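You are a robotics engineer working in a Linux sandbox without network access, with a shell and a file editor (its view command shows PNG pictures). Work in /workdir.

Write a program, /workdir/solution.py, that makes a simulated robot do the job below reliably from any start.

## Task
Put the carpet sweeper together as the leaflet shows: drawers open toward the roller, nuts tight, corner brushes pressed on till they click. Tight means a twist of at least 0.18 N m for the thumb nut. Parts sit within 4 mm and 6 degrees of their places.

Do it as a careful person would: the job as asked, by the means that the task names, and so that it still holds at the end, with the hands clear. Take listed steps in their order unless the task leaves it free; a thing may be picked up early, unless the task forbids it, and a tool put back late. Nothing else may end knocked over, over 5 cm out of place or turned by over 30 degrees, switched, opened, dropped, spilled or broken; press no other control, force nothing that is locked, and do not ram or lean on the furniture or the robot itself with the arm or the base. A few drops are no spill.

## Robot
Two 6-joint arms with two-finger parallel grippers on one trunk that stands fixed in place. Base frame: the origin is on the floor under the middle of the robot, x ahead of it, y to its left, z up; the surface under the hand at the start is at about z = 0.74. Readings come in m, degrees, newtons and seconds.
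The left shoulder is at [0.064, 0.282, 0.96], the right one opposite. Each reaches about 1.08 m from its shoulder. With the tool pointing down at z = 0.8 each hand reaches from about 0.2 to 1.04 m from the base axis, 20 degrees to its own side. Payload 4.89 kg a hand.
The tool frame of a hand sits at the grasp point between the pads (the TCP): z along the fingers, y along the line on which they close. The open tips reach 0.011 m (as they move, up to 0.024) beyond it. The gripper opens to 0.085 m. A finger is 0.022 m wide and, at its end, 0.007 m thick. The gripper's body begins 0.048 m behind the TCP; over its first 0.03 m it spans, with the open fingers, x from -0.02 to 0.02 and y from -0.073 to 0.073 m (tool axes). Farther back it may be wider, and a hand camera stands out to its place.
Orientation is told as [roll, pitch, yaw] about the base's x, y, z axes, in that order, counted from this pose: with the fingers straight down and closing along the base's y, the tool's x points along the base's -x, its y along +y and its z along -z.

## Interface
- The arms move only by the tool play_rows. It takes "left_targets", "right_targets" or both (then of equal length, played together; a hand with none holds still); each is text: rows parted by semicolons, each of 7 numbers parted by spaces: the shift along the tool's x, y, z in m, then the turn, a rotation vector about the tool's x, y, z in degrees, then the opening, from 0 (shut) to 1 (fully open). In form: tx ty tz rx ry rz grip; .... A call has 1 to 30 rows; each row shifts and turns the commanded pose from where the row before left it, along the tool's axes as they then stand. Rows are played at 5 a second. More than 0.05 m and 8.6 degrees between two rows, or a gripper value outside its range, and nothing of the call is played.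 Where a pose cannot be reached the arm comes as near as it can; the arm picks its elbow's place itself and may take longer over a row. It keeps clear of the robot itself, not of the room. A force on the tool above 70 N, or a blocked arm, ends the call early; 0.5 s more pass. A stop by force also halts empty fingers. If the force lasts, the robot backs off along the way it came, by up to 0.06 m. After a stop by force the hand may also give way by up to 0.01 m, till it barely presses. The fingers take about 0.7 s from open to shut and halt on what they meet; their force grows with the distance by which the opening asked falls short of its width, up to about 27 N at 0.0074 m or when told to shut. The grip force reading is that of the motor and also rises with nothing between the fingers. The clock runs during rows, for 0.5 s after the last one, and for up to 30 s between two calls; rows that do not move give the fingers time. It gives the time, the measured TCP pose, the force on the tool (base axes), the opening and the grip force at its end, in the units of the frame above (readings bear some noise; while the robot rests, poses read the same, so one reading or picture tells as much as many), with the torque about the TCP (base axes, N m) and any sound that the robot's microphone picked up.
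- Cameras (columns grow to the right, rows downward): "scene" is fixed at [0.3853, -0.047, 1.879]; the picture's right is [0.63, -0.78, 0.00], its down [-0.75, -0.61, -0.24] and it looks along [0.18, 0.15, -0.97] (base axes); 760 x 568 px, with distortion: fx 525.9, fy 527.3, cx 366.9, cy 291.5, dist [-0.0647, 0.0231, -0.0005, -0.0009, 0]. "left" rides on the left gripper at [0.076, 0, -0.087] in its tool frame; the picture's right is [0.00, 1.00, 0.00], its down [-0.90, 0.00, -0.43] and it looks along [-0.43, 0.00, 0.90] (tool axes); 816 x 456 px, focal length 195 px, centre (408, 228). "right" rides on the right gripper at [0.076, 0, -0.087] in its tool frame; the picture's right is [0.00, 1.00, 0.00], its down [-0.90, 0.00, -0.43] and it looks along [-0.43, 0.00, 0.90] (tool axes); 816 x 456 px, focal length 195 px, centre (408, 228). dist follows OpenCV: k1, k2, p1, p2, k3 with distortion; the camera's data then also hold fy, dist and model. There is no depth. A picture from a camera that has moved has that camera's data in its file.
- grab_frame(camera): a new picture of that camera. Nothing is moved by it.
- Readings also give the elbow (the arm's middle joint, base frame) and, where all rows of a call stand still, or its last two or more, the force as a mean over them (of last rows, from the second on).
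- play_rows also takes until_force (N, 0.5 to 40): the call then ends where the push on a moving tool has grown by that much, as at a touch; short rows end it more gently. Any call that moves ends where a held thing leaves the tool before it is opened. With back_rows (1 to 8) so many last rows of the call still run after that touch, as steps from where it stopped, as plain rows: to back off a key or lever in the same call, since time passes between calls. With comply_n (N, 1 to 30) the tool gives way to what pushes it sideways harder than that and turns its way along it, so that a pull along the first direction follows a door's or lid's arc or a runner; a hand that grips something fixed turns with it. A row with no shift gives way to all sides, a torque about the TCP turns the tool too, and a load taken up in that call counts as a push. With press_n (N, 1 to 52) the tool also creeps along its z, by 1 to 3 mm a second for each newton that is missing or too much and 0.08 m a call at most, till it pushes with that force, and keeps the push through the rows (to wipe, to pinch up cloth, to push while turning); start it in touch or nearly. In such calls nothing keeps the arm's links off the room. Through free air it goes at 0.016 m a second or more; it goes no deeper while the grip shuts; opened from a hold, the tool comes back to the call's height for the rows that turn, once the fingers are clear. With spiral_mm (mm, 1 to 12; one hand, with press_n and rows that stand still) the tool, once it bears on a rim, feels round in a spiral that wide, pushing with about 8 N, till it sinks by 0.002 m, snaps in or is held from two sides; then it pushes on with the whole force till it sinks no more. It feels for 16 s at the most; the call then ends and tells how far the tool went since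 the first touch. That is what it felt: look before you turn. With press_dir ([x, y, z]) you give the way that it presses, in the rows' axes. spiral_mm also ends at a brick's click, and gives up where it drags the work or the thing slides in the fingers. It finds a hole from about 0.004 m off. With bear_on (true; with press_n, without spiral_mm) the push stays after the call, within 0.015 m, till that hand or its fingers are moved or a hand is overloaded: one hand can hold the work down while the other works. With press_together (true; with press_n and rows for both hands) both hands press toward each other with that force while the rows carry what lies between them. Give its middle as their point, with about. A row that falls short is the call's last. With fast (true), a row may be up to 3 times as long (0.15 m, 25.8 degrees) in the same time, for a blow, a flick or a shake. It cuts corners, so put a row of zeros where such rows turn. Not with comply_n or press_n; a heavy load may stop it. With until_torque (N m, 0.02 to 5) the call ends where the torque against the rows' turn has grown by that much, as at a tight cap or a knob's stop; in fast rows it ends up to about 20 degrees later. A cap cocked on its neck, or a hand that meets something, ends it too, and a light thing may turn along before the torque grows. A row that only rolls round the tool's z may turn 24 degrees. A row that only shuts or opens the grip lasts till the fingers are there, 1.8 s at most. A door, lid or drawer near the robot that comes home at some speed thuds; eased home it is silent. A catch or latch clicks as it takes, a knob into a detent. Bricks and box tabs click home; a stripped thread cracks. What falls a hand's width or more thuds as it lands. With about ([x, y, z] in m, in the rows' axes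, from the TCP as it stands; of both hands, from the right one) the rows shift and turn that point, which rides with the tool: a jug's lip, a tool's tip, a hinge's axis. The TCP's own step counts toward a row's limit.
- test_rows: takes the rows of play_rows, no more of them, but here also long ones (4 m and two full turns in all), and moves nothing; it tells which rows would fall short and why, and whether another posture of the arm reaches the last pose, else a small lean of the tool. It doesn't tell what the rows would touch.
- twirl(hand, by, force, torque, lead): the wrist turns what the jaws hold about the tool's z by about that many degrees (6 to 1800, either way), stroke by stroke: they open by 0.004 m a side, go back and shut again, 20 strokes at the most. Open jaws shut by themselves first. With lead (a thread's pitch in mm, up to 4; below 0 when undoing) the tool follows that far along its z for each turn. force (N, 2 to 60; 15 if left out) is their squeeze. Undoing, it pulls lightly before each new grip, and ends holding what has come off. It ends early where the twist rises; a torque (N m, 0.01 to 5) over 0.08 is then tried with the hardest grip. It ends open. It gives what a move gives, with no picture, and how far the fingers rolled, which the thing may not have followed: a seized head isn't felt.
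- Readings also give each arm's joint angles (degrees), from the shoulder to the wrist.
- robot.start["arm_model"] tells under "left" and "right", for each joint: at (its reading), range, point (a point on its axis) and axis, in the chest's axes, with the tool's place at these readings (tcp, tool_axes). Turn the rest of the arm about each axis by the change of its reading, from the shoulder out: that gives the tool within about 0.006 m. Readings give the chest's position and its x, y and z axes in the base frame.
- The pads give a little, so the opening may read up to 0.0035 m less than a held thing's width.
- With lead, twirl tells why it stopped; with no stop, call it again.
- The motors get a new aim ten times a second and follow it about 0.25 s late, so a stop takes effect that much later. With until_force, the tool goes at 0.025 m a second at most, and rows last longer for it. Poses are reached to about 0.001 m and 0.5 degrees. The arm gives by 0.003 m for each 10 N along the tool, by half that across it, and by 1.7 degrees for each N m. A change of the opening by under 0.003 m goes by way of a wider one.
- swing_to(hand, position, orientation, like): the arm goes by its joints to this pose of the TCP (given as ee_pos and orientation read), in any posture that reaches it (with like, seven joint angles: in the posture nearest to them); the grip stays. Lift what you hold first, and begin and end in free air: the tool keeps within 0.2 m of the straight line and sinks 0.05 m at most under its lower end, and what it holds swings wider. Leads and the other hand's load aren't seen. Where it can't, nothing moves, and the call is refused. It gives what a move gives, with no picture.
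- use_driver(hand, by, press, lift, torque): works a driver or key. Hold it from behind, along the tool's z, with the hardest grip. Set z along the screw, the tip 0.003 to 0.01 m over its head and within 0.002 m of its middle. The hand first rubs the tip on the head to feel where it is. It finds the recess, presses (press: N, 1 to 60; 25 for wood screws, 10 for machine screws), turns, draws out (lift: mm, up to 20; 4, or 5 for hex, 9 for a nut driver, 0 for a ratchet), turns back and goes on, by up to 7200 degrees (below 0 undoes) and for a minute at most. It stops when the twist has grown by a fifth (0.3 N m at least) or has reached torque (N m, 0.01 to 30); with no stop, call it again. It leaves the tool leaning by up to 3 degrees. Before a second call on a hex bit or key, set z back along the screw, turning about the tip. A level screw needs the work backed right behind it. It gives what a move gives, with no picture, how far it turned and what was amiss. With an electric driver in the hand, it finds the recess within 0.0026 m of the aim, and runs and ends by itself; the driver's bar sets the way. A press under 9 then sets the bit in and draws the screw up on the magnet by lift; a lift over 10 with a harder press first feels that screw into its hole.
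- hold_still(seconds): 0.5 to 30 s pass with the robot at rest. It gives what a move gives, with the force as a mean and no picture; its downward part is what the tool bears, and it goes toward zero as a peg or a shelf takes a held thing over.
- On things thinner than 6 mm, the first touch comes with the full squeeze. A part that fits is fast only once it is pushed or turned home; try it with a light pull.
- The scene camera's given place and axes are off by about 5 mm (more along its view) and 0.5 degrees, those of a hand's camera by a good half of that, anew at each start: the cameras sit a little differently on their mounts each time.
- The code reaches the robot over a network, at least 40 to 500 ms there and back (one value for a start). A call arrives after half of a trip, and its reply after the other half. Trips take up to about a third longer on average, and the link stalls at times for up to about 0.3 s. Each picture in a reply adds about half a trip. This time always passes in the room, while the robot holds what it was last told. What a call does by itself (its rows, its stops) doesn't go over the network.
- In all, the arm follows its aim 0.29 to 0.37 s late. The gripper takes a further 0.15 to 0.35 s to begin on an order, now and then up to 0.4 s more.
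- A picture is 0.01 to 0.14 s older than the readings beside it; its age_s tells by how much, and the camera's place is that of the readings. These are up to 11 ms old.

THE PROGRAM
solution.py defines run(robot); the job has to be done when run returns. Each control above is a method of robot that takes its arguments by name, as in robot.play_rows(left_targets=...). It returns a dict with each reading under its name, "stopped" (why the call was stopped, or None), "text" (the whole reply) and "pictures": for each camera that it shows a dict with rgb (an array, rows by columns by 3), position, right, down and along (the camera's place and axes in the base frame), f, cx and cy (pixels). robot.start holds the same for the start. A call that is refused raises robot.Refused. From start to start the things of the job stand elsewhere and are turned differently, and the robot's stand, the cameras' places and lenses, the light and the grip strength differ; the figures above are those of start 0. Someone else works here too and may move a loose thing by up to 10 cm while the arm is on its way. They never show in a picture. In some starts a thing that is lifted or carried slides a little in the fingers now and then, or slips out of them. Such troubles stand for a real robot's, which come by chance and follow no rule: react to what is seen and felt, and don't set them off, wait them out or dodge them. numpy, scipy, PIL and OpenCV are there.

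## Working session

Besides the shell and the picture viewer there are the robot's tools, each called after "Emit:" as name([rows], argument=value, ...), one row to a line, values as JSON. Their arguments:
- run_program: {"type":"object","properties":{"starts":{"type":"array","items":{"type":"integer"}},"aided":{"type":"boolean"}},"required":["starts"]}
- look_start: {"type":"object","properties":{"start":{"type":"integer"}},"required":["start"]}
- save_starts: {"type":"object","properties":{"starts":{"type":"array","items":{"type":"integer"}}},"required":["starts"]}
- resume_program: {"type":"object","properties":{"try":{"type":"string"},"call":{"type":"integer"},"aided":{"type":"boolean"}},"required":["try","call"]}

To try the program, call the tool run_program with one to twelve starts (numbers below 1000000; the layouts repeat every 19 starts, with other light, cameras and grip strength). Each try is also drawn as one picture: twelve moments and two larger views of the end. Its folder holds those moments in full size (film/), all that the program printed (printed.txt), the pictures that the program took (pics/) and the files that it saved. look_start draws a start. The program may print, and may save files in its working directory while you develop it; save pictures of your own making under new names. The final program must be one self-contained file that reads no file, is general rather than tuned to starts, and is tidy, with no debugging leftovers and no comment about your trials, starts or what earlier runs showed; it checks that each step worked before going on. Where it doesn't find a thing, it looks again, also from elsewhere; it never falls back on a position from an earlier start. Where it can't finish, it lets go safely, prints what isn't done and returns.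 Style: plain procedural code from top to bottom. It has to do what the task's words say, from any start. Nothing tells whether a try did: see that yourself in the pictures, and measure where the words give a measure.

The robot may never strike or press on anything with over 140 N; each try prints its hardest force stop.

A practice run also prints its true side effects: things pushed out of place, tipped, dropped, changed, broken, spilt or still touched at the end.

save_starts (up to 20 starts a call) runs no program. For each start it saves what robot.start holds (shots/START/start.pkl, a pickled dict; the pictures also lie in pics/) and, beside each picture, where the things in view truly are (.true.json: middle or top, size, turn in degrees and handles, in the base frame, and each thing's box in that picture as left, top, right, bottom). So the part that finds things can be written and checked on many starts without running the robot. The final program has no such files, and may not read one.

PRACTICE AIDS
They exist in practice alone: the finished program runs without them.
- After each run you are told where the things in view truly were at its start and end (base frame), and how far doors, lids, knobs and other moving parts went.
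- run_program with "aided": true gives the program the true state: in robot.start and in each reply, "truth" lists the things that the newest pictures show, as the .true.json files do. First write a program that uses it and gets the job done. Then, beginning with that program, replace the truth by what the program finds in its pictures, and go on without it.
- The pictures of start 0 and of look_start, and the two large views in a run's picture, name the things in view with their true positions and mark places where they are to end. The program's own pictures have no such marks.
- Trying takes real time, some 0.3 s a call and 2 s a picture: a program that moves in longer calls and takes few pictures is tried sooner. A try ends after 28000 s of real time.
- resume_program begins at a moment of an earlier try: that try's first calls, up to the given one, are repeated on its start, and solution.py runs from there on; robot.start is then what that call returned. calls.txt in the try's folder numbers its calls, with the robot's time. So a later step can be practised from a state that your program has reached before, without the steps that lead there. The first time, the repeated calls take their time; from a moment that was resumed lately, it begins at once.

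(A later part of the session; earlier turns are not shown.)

```bash
cd /workdir && cat src/50_task.py
```

```text
# ---------------------------------------------------------------- choosing a hand and a grip

def effort(arm, frame):
    """How awkward a pose of the hand is; infinite if it or the way down to it is out of reach."""
    if lean_of(frame) > 52 or place(frame, CAMERA_EDGE)[2] < 10:
        return np.inf
    far = max(stretch(arm, step) for step in (frame, at_height(frame, 150), at_height(frame @ STAND_OFF, 150)))
    turn = abs(wrist_turn(arm, frame))
    if far > REACH or turn > WRIST_RANGE:
        return np.inf
    crowding = max(330 - np.hypot(*place(frame, [0, 0, 242])[:2]), 0)
    return (turn / 90) ** 2 + lean_of(frame) / 6 + (far / REACH) ** 8 + (crowding / 15) ** 2


def in_shell_wall(points):
    x, y, z = abs(place(np.linalg.inv(job["shell"]), points)).T
    return (z < RIM) & (x < 137) & (y < 97) & ((abs(x - 88) < 5) | (x > 121) | (y > 87))


def hindrance(name, part):
    """A function that tells how much speaks against a pose of the hand on a part.

    That is: grips like it that have failed, walls of the shell in the fingers' way,
    and at a round or fallen part what lies under the fingers and the hand.
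    """
    marked = np.zeros((0, 3))
    if name not in PARTS or not LOOKS[name]["repeat"]:
        grid = table_grid(part[:3, 3], 160, 10)
        marked = grid[clutter(job["pictures"][-1 if name in PARTS else -3:], grid) > 0]
    gap = HANDLING[name]["take"] / 2
    fingers = box((-11, 0, 11), both(gap) + both(gap + 7), np.array([0, 8, 16]) - tip_reach(2 * gap))

    def against(hand):
        x, y, _ = abs(place(np.linalg.inv(hand), marked)).T
        at_fingers = np.sum((x < 16) & (y > gap) & (y < gap + 26))
        x, y, z = place(np.linalg.inv(hand), marked + [0, 0, 42]).T
        at_body = np.sum((z > 45) & (x > -105) & (x < 30) & (abs(y) < 70))
        failures = sum(apart(hand, grip) < 6 and abs(hand[:3, 1] @ grip[:3, 1]) > 0.85 for grip in job["failed_grips"])
        return at_fingers / 15 + at_body / 30 + 20 * failures + in_shell_wall(place(hand, fingers)).sum()
    return against


def best_turn(arm, turns, frame, grasp, against=lambda hand: 0):
    """The least effort with which the hand can hold a part at this pose, and the part's turn for it."""
    costs = [effort(arm, frame @ turn @ grasp) for turn in turns]
    costs = [cost + against(frame @ turn @ grasp) if np.isfinite(cost) else cost for cost, turn in zip(costs, turns)]
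    return min(costs), turns[int(np.argmin(costs))]


def ways_to_take(name, part, against=lambda hand: 0):
    """The ways in which a part can be taken: each with its cost, the arm, the grasp and the part's pose turned for it."""
    rules, ways = HANDLING[name], []
    deeper = np.clip(part[2, 3], 0, rules.get("spare", 0))
    for arm in job["arms"]:
        for grasp in (raised(grasp, -deeper) for grasp in rules["grasps"]):
            cost, turn = best_turn(arm, rules["turns"], part, grasp, against)
            cost += (apart(grasp, rules["grasps"][0]) > 20) + 16 * abs(grasp[2, 1]) + rules.get("extra", 0)
            ways.append(dict(cost=cost, name=name, arm=arm, grasp=grasp, part=part @ turn))
    return [way for way in ways if np.isfinite(way["cost"])]


def best_way(takings, target, against=lambda hand: 0):
    """The easiest of those ways that lead on to a target, with the part's turn there, or None."""
    ways = []
    for way in takings:
        rules = HANDLING[way["name"]]
        cost, turn = best_turn(way["arm"], rules.get("last_turns", rules["turns"]), target, way["grasp"], against)
        ways.append({**way, "cost": way["cost"] + cost, "turn": turn, "target": target @ turn})
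    return min((way for way in ways if np.isfinite(way["cost"])), key=lambda way: way["cost"], default=None)


def free_room(pictures, grid):
    """How far around each cell of a grid the table is seen to be bare; cells close to the robot don't count."""
    room = CELL * cv2.distanceTransform(np.pad(1 - clutter(pictures, grid), 1), cv2.DIST_L2, 5)[1:-1, 1:-1]
    return room * (grid[..., 0] > 385)


def free_spots(arm, kind):
    """Poses on the bare table, near the shell, at which a part can be left."""
    grid = table_grid(np.array([600, 0]), 330, 0)
    roomiest = np.unravel_index(free_room(job["overview"], grid).argmax(), grid.shape[:2])
    room = free_room([look_at(arm, pose(*grid[roomiest]), 330)], grid)[::6, ::6]
    needed = np.linalg.norm(PARTS[kind]["bulk"][:, :2], axis=1).max() + 45
    spots = grid[::6, ::6][room > min(needed, room.max() - 12)]
    spots = sorted(spots, key=lambda spot: np.linalg.norm(spot - job["shell"][:3, 3]))[:20:2]
    return [pose(*spot[:2], LOOKS[kind]["rests"][-1], yaw) for spot in spots for yaw in (0, 90, -90)]


def stopover(kind, takings, slot=None):
    """The easiest way for a part to a spot on the table from which it can be taken on to the slot, if one is given."""
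    ways = []
    for spot in free_spots(nearest_arm(takings[0]["part"]), kind) if takings else []:
        way = best_way(takings, spot, hindrance(takings[0]["name"], spot))
        onward = {"cost": 0} if slot is None else best_way(ways_to_take(kind, spot), job["shell"] @ slot)
        if way and onward:
            ways.append({**way, "cost": way["cost"] + onward["cost"]})
    if not ways:
        raise Trouble(f"no hand can take the {kind} to its place")
    return min(ways, key=lambda way: way["cost"])


def plan(kind, part):
    """The next move for a loose part: into the farthest slot that one hand can take it to.

    If there is none, the part goes to a spot from which the other hand can take it on.
    For a wheel, which might roll away there, one that is already in the shell makes room instead.
    """
    shell, takings = job["shell"], ways_to_take(kind, part, hindrance(kind, part))
    slots = sorted(open_slots(kind), key=lambda slot: -apart(shell @ slot, part))
    for slot in slots:
        way = best_way(takings, shell @ slot)
        if way:
            return {**way, "slot": slot}
    for source in (slot for name, slot in job["fitted"] if name == kind == "wheel"):
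        way = best_way(ways_to_take(kind, shell @ source), shell @ slots[0])
        if way and best_way(takings, shell @ source):
            return {**way, "slot": slots[0], "source": source}
    return stopover(kind, takings, slots[0])


# ---------------------------------------------------------------- taking and carrying

def fit_in_hand(picture, hold, spans):
    """The held part's pose in the hand, where it can only have slid along the pads."""
    hand, name = hand_of(picture), hold["name"]
    leeway = [2, 0.3, 5, 10 if name == "brush" else 0, 8, 0.2]
    return within(hand, fit([picture], IN_HAND.get(name, name), hand @ hold["seen"], leeway, spans))


def grip(arm, name, part, grasp, in_view):
    """Closes the fingers on a part and notes how it sits in the hand. One in plain view is checked on the way down."""
    rules = HANDLING[name]
    make_room_for(arm)
    arm["opening"] = rules["take"]
    job["failed_grips"].append(part @ grasp)
    before = part @ grasp @ STAND_OFF
    travel(arm, at_height(before, max(CLEAR_HEIGHT, before[2, 3] + 12)))
    blocked = feel_to(arm, before) > 2.5
    part = confirm(grab(arm), name, part) if in_view else part
    if blocked or feel_to(arm, part @ grasp) > (2.5 if in_view else 6):
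        raise Trouble(f"the fingers met something on the way to the {name}")
    width = set_opening(arm, rules.get("squeeze", 0))
    trace("width", width)  #D
    if not (abs(width - rules["width"]) < 2.5 if name in PARTS else width > 1.3):
        raise Trouble(f"the fingers didn't get hold of the {name}")
    job["failed_grips"].pop()
    picture = grab(arm)
    hand, held = hand_of(picture), np.linalg.inv(grasp)
    held[[0, 2], 3] = within(hand, confirm(picture, name, part, 0.45) if in_view else part)[[0, 2], 3]
    hold = dict(name=name, origin=hand @ held, grasp=grasp, first=held, part=held, seen=held, width=width, dropped=False)
    hold["seen"] = fit_in_hand(picture, hold, (3, 2, 1.5, 1.5)) if in_view else held
    hold["offset"] = within(hold["seen"], held)
    trace("held", change_between(np.linalg.inv(grasp), hold["part"]), change_between(hold["part"], hold["seen"]))  #D
    arm["hold"] = hold


def pick_up(way, in_view):
    """Grips a part and lifts it clear of all other things."""
    arm = way["arm"]
    note("plan", way["name"], numbers(way["part"]), arm["name"], numbers(way["part"] @ way["grasp"])[3:], numbers(way["target"] @ way["grasp"]), "source" if "source" in way else "" if "slot" in way else "spot")  #D
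    grip(arm, way["name"], way["part"], way["grasp"], in_view)
    job["fitted"] = [(kind, slot) for kind, slot in job["fitted"] if slot is not way.get("source")]
    for key in "leads", "suspects":
        job[key] = [other for other in job[key] if apart(other, way["part"]) > 20]
    if feel_to(arm, raised(arm["aim"], 15), force=15) < -3 and still_held(arm):
        raise Trouble(f"the {way['name']} is caught on something")
    check_hold(arm)
    carry(arm, aloft(arm, arm["hold"]["origin"]))


def still_held(arm):
    hold = arm["hold"]
    return bool(hold) and not hold["dropped"] and read_opening(arm) > max(hold["width"] - 6, arm["opening"] + 0.8)


def check_hold(arm):
    if not still_held(arm):
        raise Trouble(f"the {arm['hold']['name']} slipped out of the fingers")


def watch_hold(arm):
    """Takes a picture, notes if the held part has slid down or turned, and returns the picture with that part masked."""
    check_hold(arm)
    hold, picture = arm["hold"], grab(arm)
    hand, name = hand_of(picture), IN_HAND.get(hold["name"], hold["name"])
    fits = [fit_in_hand(picture, hold, spans) for spans in ((4, 3, 2, 1.5, 1.5), (12, 8, 5, 3, 2, 1.5, 1.5))]
    before, *shares = (agreement([picture], name, hand @ frame) for frame in [hold["seen"]] + fits)
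    seen = fits[int(np.argmax(shares))]
    shifts = leverage(edges(picture, name, hand @ seen, 2), hand @ seen) @ change_between(hold["seen"], seen)
    part = seen @ hold["offset"]
    rise = place(part @ np.linalg.inv(hold["first"]), PADS)[2] - PADS[2]
    trace("in hand", name, change_between(hold["seen"], seen), np.sqrt(np.mean(shifts ** 2)), before, *shares, read_opening(arm), rise)  #D
    if max(shares) > max(before + 0.07, 0.65) and np.mean(shifts ** 2) > (0.8 if rise < 1 else 2.5) ** 2:
        note("slid", hold["name"], change_between(hold["seen"], seen))  #D
        hold["part"], hold["seen"] = raised(part, -max(rise, 0)), seen
    return masked(picture, [place(hand @ hold["part"], HANDLING[hold["name"]]["bulk"])])


def hand_for(arm, target):
    """The hand's pose that puts the held part at the target."""
    return target @ np.linalg.inv(arm["hold"]["part"])


def aloft(arm, target):
    """The hand's pose that holds the part over the target, high enough to pass over all other things."""
    hold, hand = arm["hold"], hand_for(arm, target)
    sits = hold["part"], np.linalg.inv(hold["grasp"])
    bottom = min(place(hand @ sit, HANDLING[hold["name"]]["bulk"])[:, 2].min() for sit in sits)
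    return raised(hand, max(job["carrying_height"] - bottom, 25))


def carry(arm, goal):
    travel(arm, goal, goal[2, 3])


def let_go(arm):
    """Opens the fingers a little, draws them back and then up."""
    set_opening(arm, min(FULL_OPENING, max(HANDLING[arm["hold"]["name"]]["leave"], read_opening(arm) + 8)))
    arm["hold"] = None
    back = arm["aim"] @ STAND_OFF
    move(arm, back, at_height(back, max(CLEAR_HEIGHT, back[2, 3])), stride=15)


def set_down(arm, target):
    """Sets the held part down by touch where it is to wait."""
    if apart(arm["aim"], hand_for(arm, target)) > 3:
        carry(arm, aloft(arm, target))
    check_hold(arm)
    for _ in range(2):
        short = feel_to(arm, raised(hand_for(arm, target), 12), force=6)
        if short < 2.5 or not still_held(arm):
            break
    if short < 2.5:
        feel_to(arm, raised(hand_for(arm, target), -12), stride=2)
    trace("set down", change_between(target, read_pose(arm) @ arm["hold"]["part"]))  #D
    let_go(arm)


# ---------------------------------------------------------------- fitting the parts

def look_into_shell(arm, seat):
    """Carries the held part to where the camera looks into the shell, and brings the shell's pose up to date."""
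    over = aloft(arm, job["shell"] @ seat)
    way = job["shell"][:2, 3] - (over @ CAMERA_MOUNT)[:2, 3]
    views = [pose(*share * way, 15) @ over for share in (0.8, 0.6, 0.4, 0.2)]
    view = next((view for view in views if stretch(arm, view) < REACH and abs(wrist_turn(arm, view)) < WRIST_RANGE + 5), over)
    travel(arm, view, over[2, 3])
    track_shell(watch_hold(arm))


def lower_once(arm, target):
    """Lowers the held part till it meets something, and eases it down a chamfer. Returns how far it stays short.

    Fingertips that reach below the part come down on the work first; it has that far to sink when it is let go.
    """
    kind = arm["hold"]["name"]
    entry, (low, high) = PARTS[kind]["entry"], PARTS[kind]["chamfer"]
    feel_to(arm, raised(hand_for(arm, target), entry))
    watch_hold(arm)
    if np.linalg.norm(change_between(raised(hand_for(arm, target), entry), arm["aim"])) > 1.5:
        feel_to(arm, raised(hand_for(arm, target), entry))
    tips = place(np.linalg.inv(arm["hold"]["part"]), box(both(10), [0], [-tip_reach(arm["hold"]["width"])]))
    target = raised(target, max(-tips[:, 2].min(), 0))
    gap = feel_to(arm, raised(hand_for(arm, target), -5), stride=1.5) - 5
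    note("lowered", kind, change_between(target, read_pose(arm) @ arm["hold"]["part"]), job["clicked"])  #D
    progress = 1
    while low <= gap < high and progress > 0.5 and still_held(arm) and not job["clicked"]:
        bear_down(arm, 5.5 if kind == "brush" else 8)
        progress = gap - (arm["aim"] - hand_for(arm, target))[2, 3]
        gap -= progress
        note("eased", kind, change_between(target, read_pose(arm) @ arm["hold"]["part"]), job["clicked"])  #D
    return gap


def lower_into(arm, seat):
    """Lowers the held part into its seat; where it stays short, lifts it and tries close by."""
    kind = arm["hold"]["name"]
    around = [0.9 * turn[:2, 0] for turn in ANY_TURNS[::6] + ANY_TURNS[3::6]]
    for attempt, shift in enumerate([(0, 0)] * 2 + around):
        if attempt % 6 == 0:
            look_into_shell(arm, seat)
            carry(arm, aloft(arm, job["shell"] @ seat))
        job["clicked"] = False
        gap = lower_once(arm, job["shell"] @ seat @ pose(*shift))
        if (kind == "brush" and job["clicked"]) or (still_held(arm) and -2.5 < gap < PARTS[kind]["chamfer"][0]):
            return
        move(arm, raised(arm["aim"], max(PARTS[kind]["entry"] - gap, 3)), stride=10)
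    raise Trouble(f"the {kind} doesn't go into its place")


def tighten(arm, seat):
    """Runs the nut down its stud till the twist reaches its goal twice running."""
    centre = (arm["aim"] @ arm["hold"]["part"])[:2, 3]
    lowest = at_height(pose(*centre, 0, numbers(arm["aim"])[3]), (seat @ arm["hold"]["grasp"])[2, 3])
    turns, stops = 0, 0
    for _ in range(9):
        job["reply"] = reply = job["robot"].twirl(hand=arm["name"], by=720, lead=1.0, torque=0.25)
        arm["aim"], arm["opening"] = read_pose(arm), read_opening(arm)
        note("twirl", reply["stopped"], reply.get("fingers rolled"), change_between(lowest, arm["aim"]))  #D
        turns += reply.get("fingers rolled", 0) / 360
        stops = stops + 1 if "torque asked" in (reply["stopped"] or "") else 0
        move(arm, raised(lowest, max(6 - turns, 1.5)))
        if stops == 2:
            break
    if stops < 2 or turns < 4:
        raise DeadEnd("a nut doesn't run down its stud and get tight")


def press_home(arm, seat):
    """Presses a brush that sits on its peg down with the shut fingertips, till it clicks."""
    touching = at_height(pose(*seat[:3, 3], numbers(arm["aim"])[3], numbers(arm["aim"])[4]), seat[2, 3] + 21.6 + tip_reach(0))
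    set_opening(arm, 0)
    for force in 9, 18:
        feel_to(arm, raised(touching, 10))
        gap = feel_to(arm, raised(touching, -8), stride=1.5, force=force) - 8
        note("pressed", gap, job["clicked"])  #D
        if job["clicked"]:
            break
    move(arm, at_height(arm["aim"], CLEAR_HEIGHT), stride=15)
    set_opening(arm, FULL_OPENING)
    if not job["clicked"] and abs(gap) > 1:
        raise DeadEnd("a brush doesn't click onto its peg")


def is_seated(arm, kind, slot):
    """Looks whether a part lies in its slot."""
    picture = look_at(arm, raised(job["shell"] @ pose(*slot[:2, 3] * 0.8), RIM), 185)
    track_shell(masked(picture, [place(job["shell"] @ slot, PARTS[kind]["bulk"])]))
    target, name = job["shell"] @ slot, IN_SHELL.get(kind, kind)
    seen = fit([picture], name, target, [2, 2, 0, 0, 0, 2 if LOOKS[kind]["repeat"] else 0], (3, 2, 1.5, 1.5))
    note("seated", kind, change_between(target, seen), agreement([picture], name, seen))  #D
    return agreement([picture], name, seen) > 0.4


def fit_one(kind, part, in_view):
    """Brings a part one step on: into a slot, or to a stopover."""
    way = plan(kind, facing_right_way(part) if kind == "drawer" else part)
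    arm = way["arm"]
    pick_up(way, in_view and "source" not in way)
    if "slot" not in way:
        set_down(arm, way["target"])
        job["suspects" if kind == "wheel" else "leads"].insert(0, way["target"])
        return
    lower_into(arm, way["slot"] @ way["turn"])
    seat = job["shell"] @ way["slot"]
    if kind == "nut":
        tighten(arm, seat)
    let_go(arm)
    if kind == "brush" and not job["clicked"]:
        press_home(arm, seat)
    job["fitted"].append((kind, way["slot"]))
    if not is_seated(arm, kind, way["slot"]):
        job["fitted"].pop()
        job["suspects"].append(seat)
        raise (DeadEnd if kind in ("nut", "brush") else Trouble)(f"the {kind} isn't seen in its place")


# ---------------------------------------------------------------- when something goes wrong

def clear_hands():
    """Puts back what a hand still holds and draws both hands clear of the work."""
    for arm in job["arms"]:
        if still_held(arm):
            job["suspects"].append(arm["hold"]["origin"])
            try:
                set_down(arm, arm["hold"]["origin"])
            except Trouble:
                feel_to(arm, at_height(arm["aim"], 25 if still_held(arm) else arm["aim"][2, 3]))
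        if arm["hold"]:
            lost_at, job["carrying_height"] = arm["aim"] @ arm["hold"]["part"], CARRYING_HEIGHT + 30
            job["suspects"] += [lost_at, job["shell"]] if 60 < apart(lost_at, job["shell"]) < 260 else [lost_at]
            let_go(arm)
        if arm["aim"][2, 3] < CLEAR_HEIGHT - 5:
            set_opening(arm, min(FULL_OPENING, max(arm["opening"], read_opening(arm) + 10)))
            move(arm, at_height(arm["aim"], CLEAR_HEIGHT), stride=15)


def way_to_stand(wheel):
    """The easiest way to stand a lying wheel in an open slot, or None."""
    takings = ways_to_take("lying wheel", wheel, hindrance("lying wheel", wheel))
    ways = [best_way(takings, raised(job["shell"] @ slot, 12)) for slot in open_slots("wheel")]
    return min((way for way in ways if way and way["cost"] < 32), key=lambda way: way["cost"], default=None)


def rescue(kind, near):
    """Looks for a part that lies awry near a place, and brings it one step on toward lying as it should."""
    part = look_for_stray(kind, near)
    if part is None:
        return
    job["suspects"] = [part]
    if kind == "wheel" and lean_of(part) < 35:
        fit_one(kind, part, in_view=False)
        return
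    way = way_to_stand(part) if kind == "wheel" else None
    names = [name for name in ("fallen " + kind, "upturned " + kind) if name in HANDLING]
    way = way or stopover(kind, [taking for name in names for taking in ways_to_take(name, part, hindrance(name, part))])
    pick_up(way, in_view=False)
    set_down(way["arm"], way["target"])
    job["suspects"] = [way["target"]]


# ---------------------------------------------------------------- the whole job

def take_a_step(kind):
    """Sees first to places at which a part may lie awry, then to the loose parts, and searches when none is known."""
    if job["suspects"]:
        rescue(kind, job["suspects"].pop(0))
    elif job["leads"]:
        part = locate(kind, job["leads"].pop(0))
        if part is not None:
            fit_one(kind, part, in_view=True)
    else:
        search_again(kind)


def fit_all(kind):
    job.update(leads=leads_for(kind), suspects=[], failed_grips=[], searches=0, carrying_height=CARRYING_HEIGHT)
    troubles = 0
    for _ in range(45):
        if not open_slots(kind):
            return
        try:
            take_a_step(kind)
        except Trouble as trouble:
            troubles += 1
            if troubles > 9 or isinstance(trouble, DeadEnd):
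                raise
            print(f"Trying again: {trouble}.")
            clear_hands()
            revisit_shell()
            if troubles > 1 and not job["suspects"]:
                job["suspects"], job["leads"] = job["leads"][:1], job["leads"][1:]
    raise DeadEnd(f"the {kind} keeps going astray")


def run(robot):
    job.update(robot=robot, reply=robot.start, fitted=[], suspects=[], pictures=[], surveys=0, clicked=False)
    job["arms"] = [new_arm("left", 1), new_arm("right", -1)]
    try:
        search_shell()
        job["back"] = back_line()
        for kind in PARTS:
            fit_all(kind)
    except (Trouble, robot.Refused) as trouble:
        print(f"Stopped: {trouble}.")
    try:
        clear_hands()
        for arm in job["arms"]:
            park(arm)
    except (Trouble, robot.Refused) as trouble:
        print(f"The hands aren't parked: {trouble}.")
    missing = [f"{len(open_slots(kind))} x {kind}" for kind in PARTS if open_slots(kind)]
    print("Not fitted: " + ", ".join(missing) if missing else "The sweeper is put together.")
```

```bash
cd /workdir && ls runs | tail -15; ls runs/022_start59; grep -n "brush" runs/022_start59/trace.txt | cut -c1-200 | head -90
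```

```text
021_start5
021_start6
021_start7
022_start50
022_start51
022_start52
022_start53
022_start54
022_start55
022_start56
022_start57
022_start58
022_start59
022_start60
022_start61
calls.txt
film.png
log.pkl
printed.txt
solution.py
trace.txt
197:[474 p109] leads brush [ 588. -321. 0. 0.] [ 436. -164. -0. -0.]
198:[477 p110] close look brush [ 588.3 -321. 0. 0. ] [ 588. -320.5 0. -0. ]
199:[477 p110] plan brush [ 588. -320.5 0. -0. -0. 0. ] right [-0. -0. 0.] [529.7 90.7 69.8 1.5 0. -0. ] 
200:[481 p111] confirm brush [0.1 0.4 0. ] 0.99
202:[484 p112] confirm brush [ 0.3 -0.1 0. ] 1.00
204:[490 p113] in hand brush [ 0. -0.2 -0.1 -1.2 1.1 -0. ] 0.38 0.89 0.94 0.94 45.50 -0.15
206:[494 p114] in hand brush [ 0.2 -0.2 0.1 -0.9 -0. -0. ] 0.25 0.85 0.94 0.94 45.50 0.08
207:[495 p114] lowered brush [ 0.9 -0.6 9. -0.1 -0. 0.1] False
208:[498 p115] in hand brush [ 0.1 -0.2 0.1 -1. 0.1 0. ] 0.24 0.89 0.94 0.94 45.50 0.07
209:[499 p115] lowered brush [ 0.4 -0.2 8.9 -0.1 -0. 0.1] False
210:[502 p116] in hand brush [ 0.3 -0.2 -0.3 -1. 0.6 0. ] 0.32 0.89 0.89 0.89 45.50 -0.32
211:[503 p116] lowered brush [ 0.4 -1. 9.1 -0.1 -0. 0.1] False
212:[506 p117] in hand brush [ 0. -0.2 -0.1 -1. 0.9 -0. ] 0.31 0.89 0.89 0.89 45.50 -0.10
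213:[507 p117] lowered brush [-0.2 -0.2 9.3 -0.1 -0. 0.1] False
214:[510 p118] in hand brush [ 0. -0.2 0. -0.9 0.6 -0. ] 0.26 0.89 0.90 0.90 45.50 0.00
215:[511 p118] lowered brush [ 0.4 -0.6 9.2 -0.1 -0. 0.1] False
216:[514 p119] in hand brush [-0. -0.2 0. -1.1 0.8 -0. ] 0.32 0.87 0.89 0.90 45.50 0.02
217:[515 p119] lowered brush [ 0.5 -0.4 9.1 -0.1 -0. 0.1] False
218:[519 p120] in hand brush [ 0.2 -0.2 -0.4 -1.6 1.7 -0. ] 0.59 0.70 0.77 0.75 44.20 -0.46
220:[523 p121] in hand brush [ 0.3 -0.2 -0.6 -1.1 1.4 -0. ] 0.48 0.75 0.79 0.77 44.20 -0.64
221:[524 p121] lowered brush [-0.3 -0.3 9.2 0.1 0.3 0.1] False
222:[527 p122] in hand brush [ 0.1 -0.1 -0.3 -1.2 1.6 -0. ] 0.54 0.66 0.70 0.70 44.20 -0.31
223:[528 p122] lowered brush [ 0.3 -0.3 9. 0.3 -0.2 0.1] False
224:[531 p123] in hand brush [ 0.4 -0.2 -0.3 -1.7 1.5 -0. ] 0.75 0.62 0.74 0.75 44.20 -0.30
225:[532 p123] lowered brush [ 0.3 -0.3 9.1 -0.2 -0.4 -0.4] False
226:[535 p124] in hand brush [ 0.3 -0.1 -0.3 -1.2 2.4 -0. ] 0.97 0.57 0.74 0.72 44.20 -0.35
227:[535 p124] slid brush [ 0.3 -0.1 -0.3 -1.2 2.4 -0. ]
228:[537 p124] lowered brush [-0.3 -0.2 8.6 -0.2 0.2 -0. ] False
229:[538 p124] eased brush [0.8 1.1 6.1 0.1 0.1 0. ] False
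231:[539 p124] eased brush [-0.3 1.4 2.5 -0.2 0.2 -0. ] False
232:[540 p124] PRINT Trying again: the brush doesn't go into its place.
234:[556 p128] stray? upturned brush 0.99 [ 480.5 50.3 21.2 -179. -0.7 -179.2]
235:[556 p128] stray? tilted brush 0.54 [ 664.5 -33. 75.4 8.6 77.8 -166.1]
236:[556 p128] stray? tilted brush 0.52 [598.2 -35.9 56.8 -0.7 52.2 -4.9]
237:[559 p129] plan fallen brush [480.5 50.3 21.2 46. 1.1 179.9] left [-134. 43.9 0.1] [564.4 228. 36.3 0. -50. 0. ] spot
241:[583 p133] stray? brush 0.99 [570. 222.9 8.3 -12.7 50.2 -19.1]
242:[583 p133] stray? tilted brush 0.52 [629.2 74.4 55.9 24.1 41.3 -3.4]
243:[586 p134] plan fallen brush [570. 222.9 8.3 11.2 52.8 -0.3] left [11.3 27.8 -0.2] [426.9 66. 34.5 0. -25. 0. ] spot
247:[610 p138] stray? brush 1.00 [433.6 65.2 -1.3 0.2 2.1 -4.3]
248:[613 p139] close look brush [433.6 65.2 -1.3 0.2] [433.9 66.6 0. -0. ]
249:[613 p139] plan brush [433.9 66.6 0. 45. -0. -0. ] right [45. -0. -0.] [ 535.9 -139.2 69.8 1.5 0. -0. ] 
250:[619 p140] confirm brush [-0.3 -0.2 -0. ] 1.00
252:[622 p141] confirm brush [0.3 1.3 0. ] 0.98
254:[628 p142] in hand brush [-0. 0.1 0.2 -0.2 -0.3 0. ] 0.17 1.00 1.00 1.00 45.20 0.20
256:[632 p143] in hand brush [-0.4 0. 0.7 -0.4 -0.9 0. ] 0.37 0.95 0.95 0.95 45.20 0.67
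258:[633 p143] lowered brush [ 0.1 0.5 0.2 0.1 -0.1 0.1] True
260:[638 p144] seated brush [-1. 0.7 0. -0. -0. 0. ] 0.99
261:[641 p145] close look brush [ 435.9 -164. -0. -0. ] [ 435.6 -163.8 0. -0. ]
262:[641 p145] plan brush [ 435.6 -163.8 0. 45. -0. -0. ] right [45. -0. -0.] [529.2 90.6 69.8 1.8 -0. -0. ] 
263:[645 p146] confirm brush [ 0.4 -0.2 -0. ] 1.00
265:[648 p147] confirm brush [0.3 0.8 0. ] 1.00
267:[654 p148] in hand brush [-0.7 0.1 0.8 0.2 0.9 -0. ] 0.14 1.00 1.00 1.00 45.20 0.77
269:[658 p149] in hand brush [-0.4 0. 0.5 0. 0.2 0. ] 0.11 0.98 1.00 1.00 45.20 0.50
270:[659 p149] lowered brush [ 0.4 0.4 7.5 0. -0.1 0. ] False
272:[660 p149] eased brush [ 0.2 0.5 0.3 -0.1 -0.2 0. ] True
274:[665 p150] seated brush [-0.6 -0.1 0. 0. -0. 0. ] 1.00
```

```bash
cd /workdir && sed -n 197,236p runs/022_start59/trace.txt | cut -c1-200 | grep -v "in hand"; cat dev/truth.py; cat dev/inhand.py; cat dev/off.py | head -80
```

```text
[474 p109] leads brush [ 588. -321. 0. 0.] [ 436. -164. -0. -0.]
[477 p110] close look brush [ 588.3 -321. 0. 0. ] [ 588. -320.5 0. -0. ]
[477 p110] plan brush [ 588. -320.5 0. -0. -0. 0. ] right [-0. -0. 0.] [529.7 90.7 69.8 1.5 0. -0. ] 
[481 p111] confirm brush [0.1 0.4 0. ] 0.99
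[483 p111] width 45.50
[484 p112] confirm brush [ 0.3 -0.1 0. ] 1.00
[484 p112] held [-0.4 0. 0.1 0. 0. 0. ] [-0.9 0. 1. -1. 0.7 0. ]
[490 p113] shell [-0.3 0.2 -0. ] 1.00
[495 p114] lowered brush [ 0.9 -0.6 9. -0.1 -0. 0.1] False
[499 p115] lowered brush [ 0.4 -0.2 8.9 -0.1 -0. 0.1] False
[503 p116] lowered brush [ 0.4 -1. 9.1 -0.1 -0. 0.1] False
[507 p117] lowered brush [-0.2 -0.2 9.3 -0.1 -0. 0.1] False
[511 p118] lowered brush [ 0.4 -0.6 9.2 -0.1 -0. 0.1] False
[515 p119] lowered brush [ 0.5 -0.4 9.1 -0.1 -0. 0.1] False
[519 p120] shell [ 0.1 -0.2 -0. ] 1.00
[524 p121] lowered brush [-0.3 -0.3 9.2 0.1 0.3 0.1] False
[528 p122] lowered brush [ 0.3 -0.3 9. 0.3 -0.2 0.1] False
[532 p123] lowered brush [ 0.3 -0.3 9.1 -0.2 -0.4 -0.4] False
[535 p124] slid brush [ 0.3 -0.1 -0.3 -1.2 2.4 -0. ]
[537 p124] lowered brush [-0.3 -0.2 8.6 -0.2 0.2 -0. ] False
[538 p124] eased brush [0.8 1.1 6.1 0.1 0.1 0. ] False
[539 p124] STOP play_rows stopped in row 7 (right hand): the held thing left the tool; the commanded pose is now the measured one
[539 p124] eased brush [-0.3 1.4 2.5 -0.2 0.2 -0. ] False
[540 p124] PRINT Trying again: the brush doesn't go into its place.
[545 p125] shell [0.2 0.2 0. ] 1.00
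[556 p128] stray? upturned brush 0.99 [ 480.5 50.3 21.2 -179. -0.7 -179.2]
[556 p128] stray? tilted brush 0.54 [ 664.5 -33. 75.4 8.6 77.8 -166.1]
[556 p128] stray? tilted brush 0.52 [598.2 -35.9 56.8 -0.7 52.2 -4.9]
from off import *
NAME=dict(drawer='dust drawer',roller='brush roller',wheel='sweeper wheel',plate='axle plate',nut='thumb nut',brush='corner brush')
d,kind,a,b=sys.argv[1],sys.argv[2],int(sys.argv[3]),int(sys.argv[4])
log,tags,_=run(d); old=[np.array(t['centre']) for k in range(max(a-30,1),a) for t in log[tags[k-1][0]][2].get('truth') or [] if t['name']==NAME[kind]]
old=[c for c in old if sum(np.linalg.norm(c-o)<.003 for o in old)>3]
for k in range(a,b+1):
    i=tags[k-1][0]; r=log[i][2]; t0=next(x[2]['time'] for x in log[i::-1] if 'time' in x[2])
    print('p%d t%.0f'%(k,t0),[((1000*np.array(t['centre'])-M.TABLE).round().astype(int).tolist(),t['tilt'],int(t['yaw'])) for t in r.get('truth') or [] if t['name']==NAME[kind] and all(np.linalg.norm(np.array(t['centre'])-o)>.004 for o in old)])
"""true in-hand positions from aided runs"""
from off import *
NAME=dict(drawer='dust drawer',roller='brush roller',wheel='sweeper wheel',plate='axle plate',nut='thumb nut',brush='corner brush')
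for d in sys.argv[1:]:
    log,tags,_=run(d); prev=None
    for k,(i,st) in enumerate(tags,1):
        n,kw,r=log[i]; h=kw['camera']; a=st['arms'][h]
        if not a['hold']: prev=None; continue
        M.job['reply']=next(x[2] for x in log[i::-1] if 'left_ee_pos' in x[2]); H=M.read_pose(a)
        c=[(M.place(np.linalg.inv(H),1000*np.array(t['centre'])-M.TABLE),t) for t in r.get('truth') or [] if t['name']==NAME[a['hold']['kind']]]
        if not c: continue
        c,t=min(c,key=lambda c:np.linalg.norm(c[0]))
        if prev is None: prev=c; first=a['hold']['part']
        if np.linalg.norm(c-prev)>1.8: print(d,'p%d'%k,a['hold']['kind'],'moved',c-prev,'tilt',t['tilt']); prev=c
"""offline helpers: load logged pictures (by the trace's p number) through main.grab"""
import sys,pickle,glob,numpy as np,cv2,os,json
sys.path.insert(0,'/workdir/dev')
import main as M
np.set_printoptions(precision=2,suppress=True,linewidth=200)
class Fake:
    def grab_frame(s,camera): return {'pictures':{camera:s.shot}}
_c={}
def run(d):
    d=d if d.startswith('/') else '/workdir/runs/'+d
    if d not in _c:
        log,tags=pickle.load(open(d+'/log.pkl','rb'))
        files=sorted(glob.glob(d+'/pics/*.png'),key=lambda f:int(os.path.basename(f).split('_')[0])); files=[f for f in files if not os.path.basename(f).startswith('000')]
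        _c[d]=log,tags,files
    return _c[d]
def pic(d,k,final=False):
    """picture number k (1-based); sets job state as it was then"""
    log,tags,files=run(d); i,st=tags[k-1]; n,kw,r=log[i]; h=kw['camera']
    last=next(x[2] for x in log[i::-1] if 'left_ee_pos' in x[2])
    arm=dict(st['arms'][h]); arm['bias']=arm['bias'].copy(); arm['mount']=tags[-1][1]['arms'][h]['mount'] if final else arm['mount']
    f=Fake(); f.shot=dict(r['pictures'][h]); f.shot['rgb']=cv2.imread(files[k-1])[:,:,::-1]
    M.job.update(robot=f,reply=last,fitted=list(st['fitted']),shell=st['shell']); M.job.setdefault('pictures',[])
    p=M.grab(arm); p.update(label=f"{d.split('/')[-1]} p{k}",truth=r.get('truth'),shell=st['shell'],hold=arm['hold'],read=last); return p
def draw(p,items=(),crop=None,sc=2,mask=True,size=None,at=None,gain=.5):
    im=np.clip((p['image'][:,:,::-1]*gain)**.7*255,0,255).astype(np.uint8)
    im=cv2.resize(im,None,fx=sc,fy=sc,interpolation=cv2.INTER_CUBIC)
    if mask:
        cs,_=cv2.findContours(cv2.resize(np.uint8(p['free']),None,fx=sc,fy=sc,interpolation=cv2.INTER_NEAREST),cv2.RETR_LIST,cv2.CHAIN_APPROX_SIMPLE); cv2.drawContours(im,cs,-1,(255,0,255),1)
    c=None if at is None else M.project(p,np.array([at],float))[0][0]
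    for kind,F in items:
        e=M.edges(p,kind,F,2)
        if len(e)==0: continue
        uv=M.project(p,e[:,:3])[0]; c=uv.mean(0) if c is None else c
        for (u,v),r in zip(uv,e):
            cv2.circle(im,(int((u+.5)*sc),int((v+.5)*sc)),1,(0,255,0) if r[7]>.1 and abs(r[6])<1.3 and r[8]>.15 else (255,255,0),-1)
    if size is not None:
        c=(408,228) if c is None else c
        x=int(np.clip(c[0]-size[0]/2,0,816-size[0])); y=int(np.clip(c[1]-size[1]/2,0,456-size[1])); crop=(x,y,x+size[0],y+size[1])
    if crop: im=im[int(crop[1]*sc):int(crop[3]*sc),int(crop[0]*sc):int(crop[2]*sc)]
    im=np.ascontiguousarray(im); cv2.putText(im,p['label'],(3,12),0,.4,(255,255,255),1)
    return im
def sheet(ims,cols,out='/workdir/v/a.png'):
    h=max(i.shape[0] for i in ims); w=max(i.shape[1] for i in ims)
    W=np.zeros((h*((len(ims)+cols-1)//cols),w*cols,3),np.uint8)
    for k,i in enumerate(ims): W[(k//cols)*h:(k//cols)*h+i.shape[0],(k%cols)*w:(k%cols)*w+i.shape[1]]=i
    cv2.imwrite(out,W)
def truth_at(d,k,name,near=None):
    log,tags,_=run(d); ts=[t for t in log[tags[k-1][0]][2].get('truth') or [] if name in t['name']]
    return [1000*np.array(t['centre'])-M.TABLE for t in ts]
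def show(specs,cols=4,size=(200,150),sc=1.6):
    """specs: (run, picture, world point)"""
    sheet([draw(pic(d,k),size=size,at=at,sc=sc,mask=False) for d,k,at in specs],cols)
```

```bash
cd /workdir && cat dev/shim.py; cat dev/summ.py; for d in runs/022_start*; do echo $d; grep -E "(lowered|eased) brush|pressed" $d/trace.txt | cut -c1-90; done 2>/dev/null | head -120
```

```text
# ======== development shim (not part of the final program)
import pickle as _pickle, traceback as _tb
np.set_printoptions(precision=1, suppress=True, linewidth=200)
_run = run; _lines = []; _tags = []
def _fmt(a): return " ".join(f"{x:.2f}" if isinstance(x, (float, np.floating)) else " ".join(str(x).split()) for x in a)
def trace(*a): _lines.append(f"[{len(job['robot'].log) - 1} p{job['robot'].pics}] " + _fmt(a))
def note(*a): trace(*a)
_print = print
def print(*a):
    trace("PRINT", *a)
    if not str(a[0]).startswith("Trying"): _print(*a)
class _Rec:
    def __init__(s, r):
        s._r = r; s.start = r.start; s.Refused = r.Refused; s.log = [('start', {}, s._strip(r.start))]; s.pics = 0
    def _strip(s, d):
        d = dict(d)
        if 'pictures' in d: d['pictures'] = {k: {a: b for a, b in v.items() if a != 'rgb'} for k, v in d['pictures'].items()}
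        return d
    def __getattr__(s, n):
        def f(**kw):
            r = getattr(s._r, n)(**kw); s.log.append((n, kw, s._strip(r)))
            if n == 'grab_frame':
                s.pics += 1
                _tags.append((len(s.log) - 1, {'shell': job.get('shell'), 'fitted': list(job['fitted']), 'arms': {a['name']: {k: (dict(v) if isinstance(v, dict) else np.copy(v) if isinstance(v, np.ndarray) else v) for k, v in a.items()} for a in job['arms']}}))
            elif r.get('stopped') and 'as was asked' not in r['stopped']: trace('STOP', n, r['stopped'])
            if 'heard' in r.get('text', ''): trace('HEARD', [l for l in r['text'].split('\n') if 'heard' in l])
            return r
        return f
def run(robot):
    rec = _Rec(robot)
    try: _run(rec)
    except Exception: print(_tb.format_exc())
    finally:
        _pickle.dump((rec.log, _tags), open('log.pkl', 'wb')); open('trace.txt', 'w').write('\n'.join(_lines) + '\n')
import sys,glob,re,numpy as np
for f in sorted(sum((glob.glob(f'/workdir/runs/{a}*/trace.txt') for a in sys.argv[1:]),[])):
    L=open(f).read().split('\n'); out=[]; cur=''
    for l in L:
        w=l.split()
        if len(w)<4: continue
        v=lambda: re.search(r'\[([^\]]*)\]',l[l.index(']')+1:]).group(1).split()
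        if w[2]=='plan': out.append(cur); cur=w[3][0].upper()+('>' if 'spot' in l else '<' if 'source' in l else '')+':'
        elif w[2]=='lowered': cur+=' '+v()[2]+('!' if 'True' in l else '')
        elif w[2]=='eased': cur+='~'+v()[2]+('!' if 'True' in l else '')
        elif w[2]=='pressed': cur+=' P'+w[3]+('!' if 'True' in l else '')
        elif w[2]=='slid' : cur+=' s'+v()[2]
        elif w[2]=='seated' and float(w[-1])<.7: cur+=' a'+w[-1]
        elif w[2]=='twirl' and 'torque' in l: cur+=' T'
        elif w[2]=='PRINT': cur+=' <'+' '.join(w[5:11])+'>'
        elif w[2]=='FORCED': cur+=' DROP'
    print(f.split('/')[-2],'|'.join(out[1:]+[cur]))
runs/022_start50
[441 p102] lowered brush [-0. -0.2 0.2 0. -0.2 0.1] True
[501 p117] lowered brush [ 0. -0.1 0. -0.2 0.1 0.1] True
runs/022_start51
[461 p105] lowered brush [-0.8 -0.3 0.2 -0.2 -0. 0.1] True
[489 p111] lowered brush [ 0.5 -0. 8.3 -0.1 -0.1 0.2] False
[490 p111] eased brush [-0.5 0.2 0.2 -0.1 -0.1 0.2] True
runs/022_start52
[419 p99] lowered brush [-0.2 0.3 0.5 -0.1 0.1 -0.1] True
[445 p105] lowered brush [ 0.5 0.3 0.2 -0.1 0. -0.1] True
runs/022_start53
[446 p104] lowered brush [0.4 0.5 0.3 0.2 0.1 0. ] True
[472 p110] lowered brush [-0. 0.6 0.1 0.2 0.1 0.1] True
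runs/022_start54
[475 p112] lowered brush [-0.5 0. 0.3 0.2 0.2 -0. ] True
[501 p118] lowered brush [-0.6 0.1 9.3 0. 0.1 -0.1] False
[505 p119] lowered brush [-0.6 -0.3 9.2 0. 0.1 -0.1] False
[509 p120] lowered brush [ 0.1 -0.9 8.2 0. 0.1 -0.1] False
[510 p120] eased brush [ 0.6 -1.7 0.7 0. 0.1 -0.1] False
[515 p120] pressed 0.20 True
runs/022_start55
[435 p101] lowered brush [ 0.7 0.2 8.3 -0. -0.1 -0.2] False
[436 p101] eased brush [ 0.7 0.9 3.1 -0. -0.1 -0.2] False
[437 p101] eased brush [ 1. 1.1 -0.6 0.2 -0.2 -0.2] True
[463 p107] lowered brush [0. 0.6 0.4 0.4 0.2 0.3] True
runs/022_start56
[466 p108] lowered brush [-0. -0.3 0. -0.3 -0.3 -0. ] True
[492 p114] lowered brush [-0.1 -0.1 -0.1 0.1 0. 0.1] True
runs/022_start57
[430 p101] lowered brush [ 0.5 -0.5 -0.3 -0. 0.1 0.1] True
[456 p107] lowered brush [ 2.8 1.9 9.1 -0.1 -0.1 -0. ] False
[460 p108] lowered brush [ 0. -0.4 7.4 -0.3 -0.1 -0. ] False
[461 p108] eased brush [-0.1 -0.8 0.1 -0.2 -0.1 -0. ] True
runs/022_start58
[472 p109] lowered brush [ 1.3 0.4 8.5 -0.1 0. -0.3] False
[473 p109] eased brush [ 1.2 -0.5 0.7 -0.1 -0.1 -0.3] False
[478 p109] pressed -0.00 True
[505 p115] lowered brush [-0.3 -0.1 0.3 0. 0.2 -0.3] True
runs/022_start59
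[495 p114] lowered brush [ 0.9 -0.6 9. -0.1 -0. 0.1] False
[499 p115] lowered brush [ 0.4 -0.2 8.9 -0.1 -0. 0.1] False
[503 p116] lowered brush [ 0.4 -1. 9.1 -0.1 -0. 0.1] False
[507 p117] lowered brush [-0.2 -0.2 9.3 -0.1 -0. 0.1] False
[511 p118] lowered brush [ 0.4 -0.6 9.2 -0.1 -0. 0.1] False
[515 p119] lowered brush [ 0.5 -0.4 9.1 -0.1 -0. 0.1] False
[524 p121] lowered brush [-0.3 -0.3 9.2 0.1 0.3 0.1] False
[528 p122] lowered brush [ 0.3 -0.3 9. 0.3 -0.2 0.1] False
[532 p123] lowered brush [ 0.3 -0.3 9.1 -0.2 -0.4 -0.4] False
[537 p124] lowered brush [-0.3 -0.2 8.6 -0.2 0.2 -0. ] False
[538 p124] eased brush [0.8 1.1 6.1 0.1 0.1 0. ] False
[539 p124] eased brush [-0.3 1.4 2.5 -0.2 0.2 -0. ] False
[633 p143] lowered brush [ 0.1 0.5 0.2 0.1 -0.1 0.1] True
[659 p149] lowered brush [ 0.4 0.4 7.5 0. -0.1 0. ] False
[660 p149] eased brush [ 0.2 0.5 0.3 -0.1 -0.2 0. ] True
runs/022_start60
[460 p104] lowered brush [ 0.4 0.3 -0.5 -0.1 0.5 -0.4] True
[486 p110] lowered brush [ 0.5 -0.6 7. 0.1 -0.1 -0.2] False
[487 p110] eased brush [ 0.5 0.1 -0.4 -0. -0.2 -0.2] True
runs/022_start61
[447 p103] lowered brush [-0.1 0.2 0.2 -0.1 0.1 0. ] True
[475 p109] lowered brush [ 0.2 0.5 -0.3 0. 0.1 -0.1] True
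```

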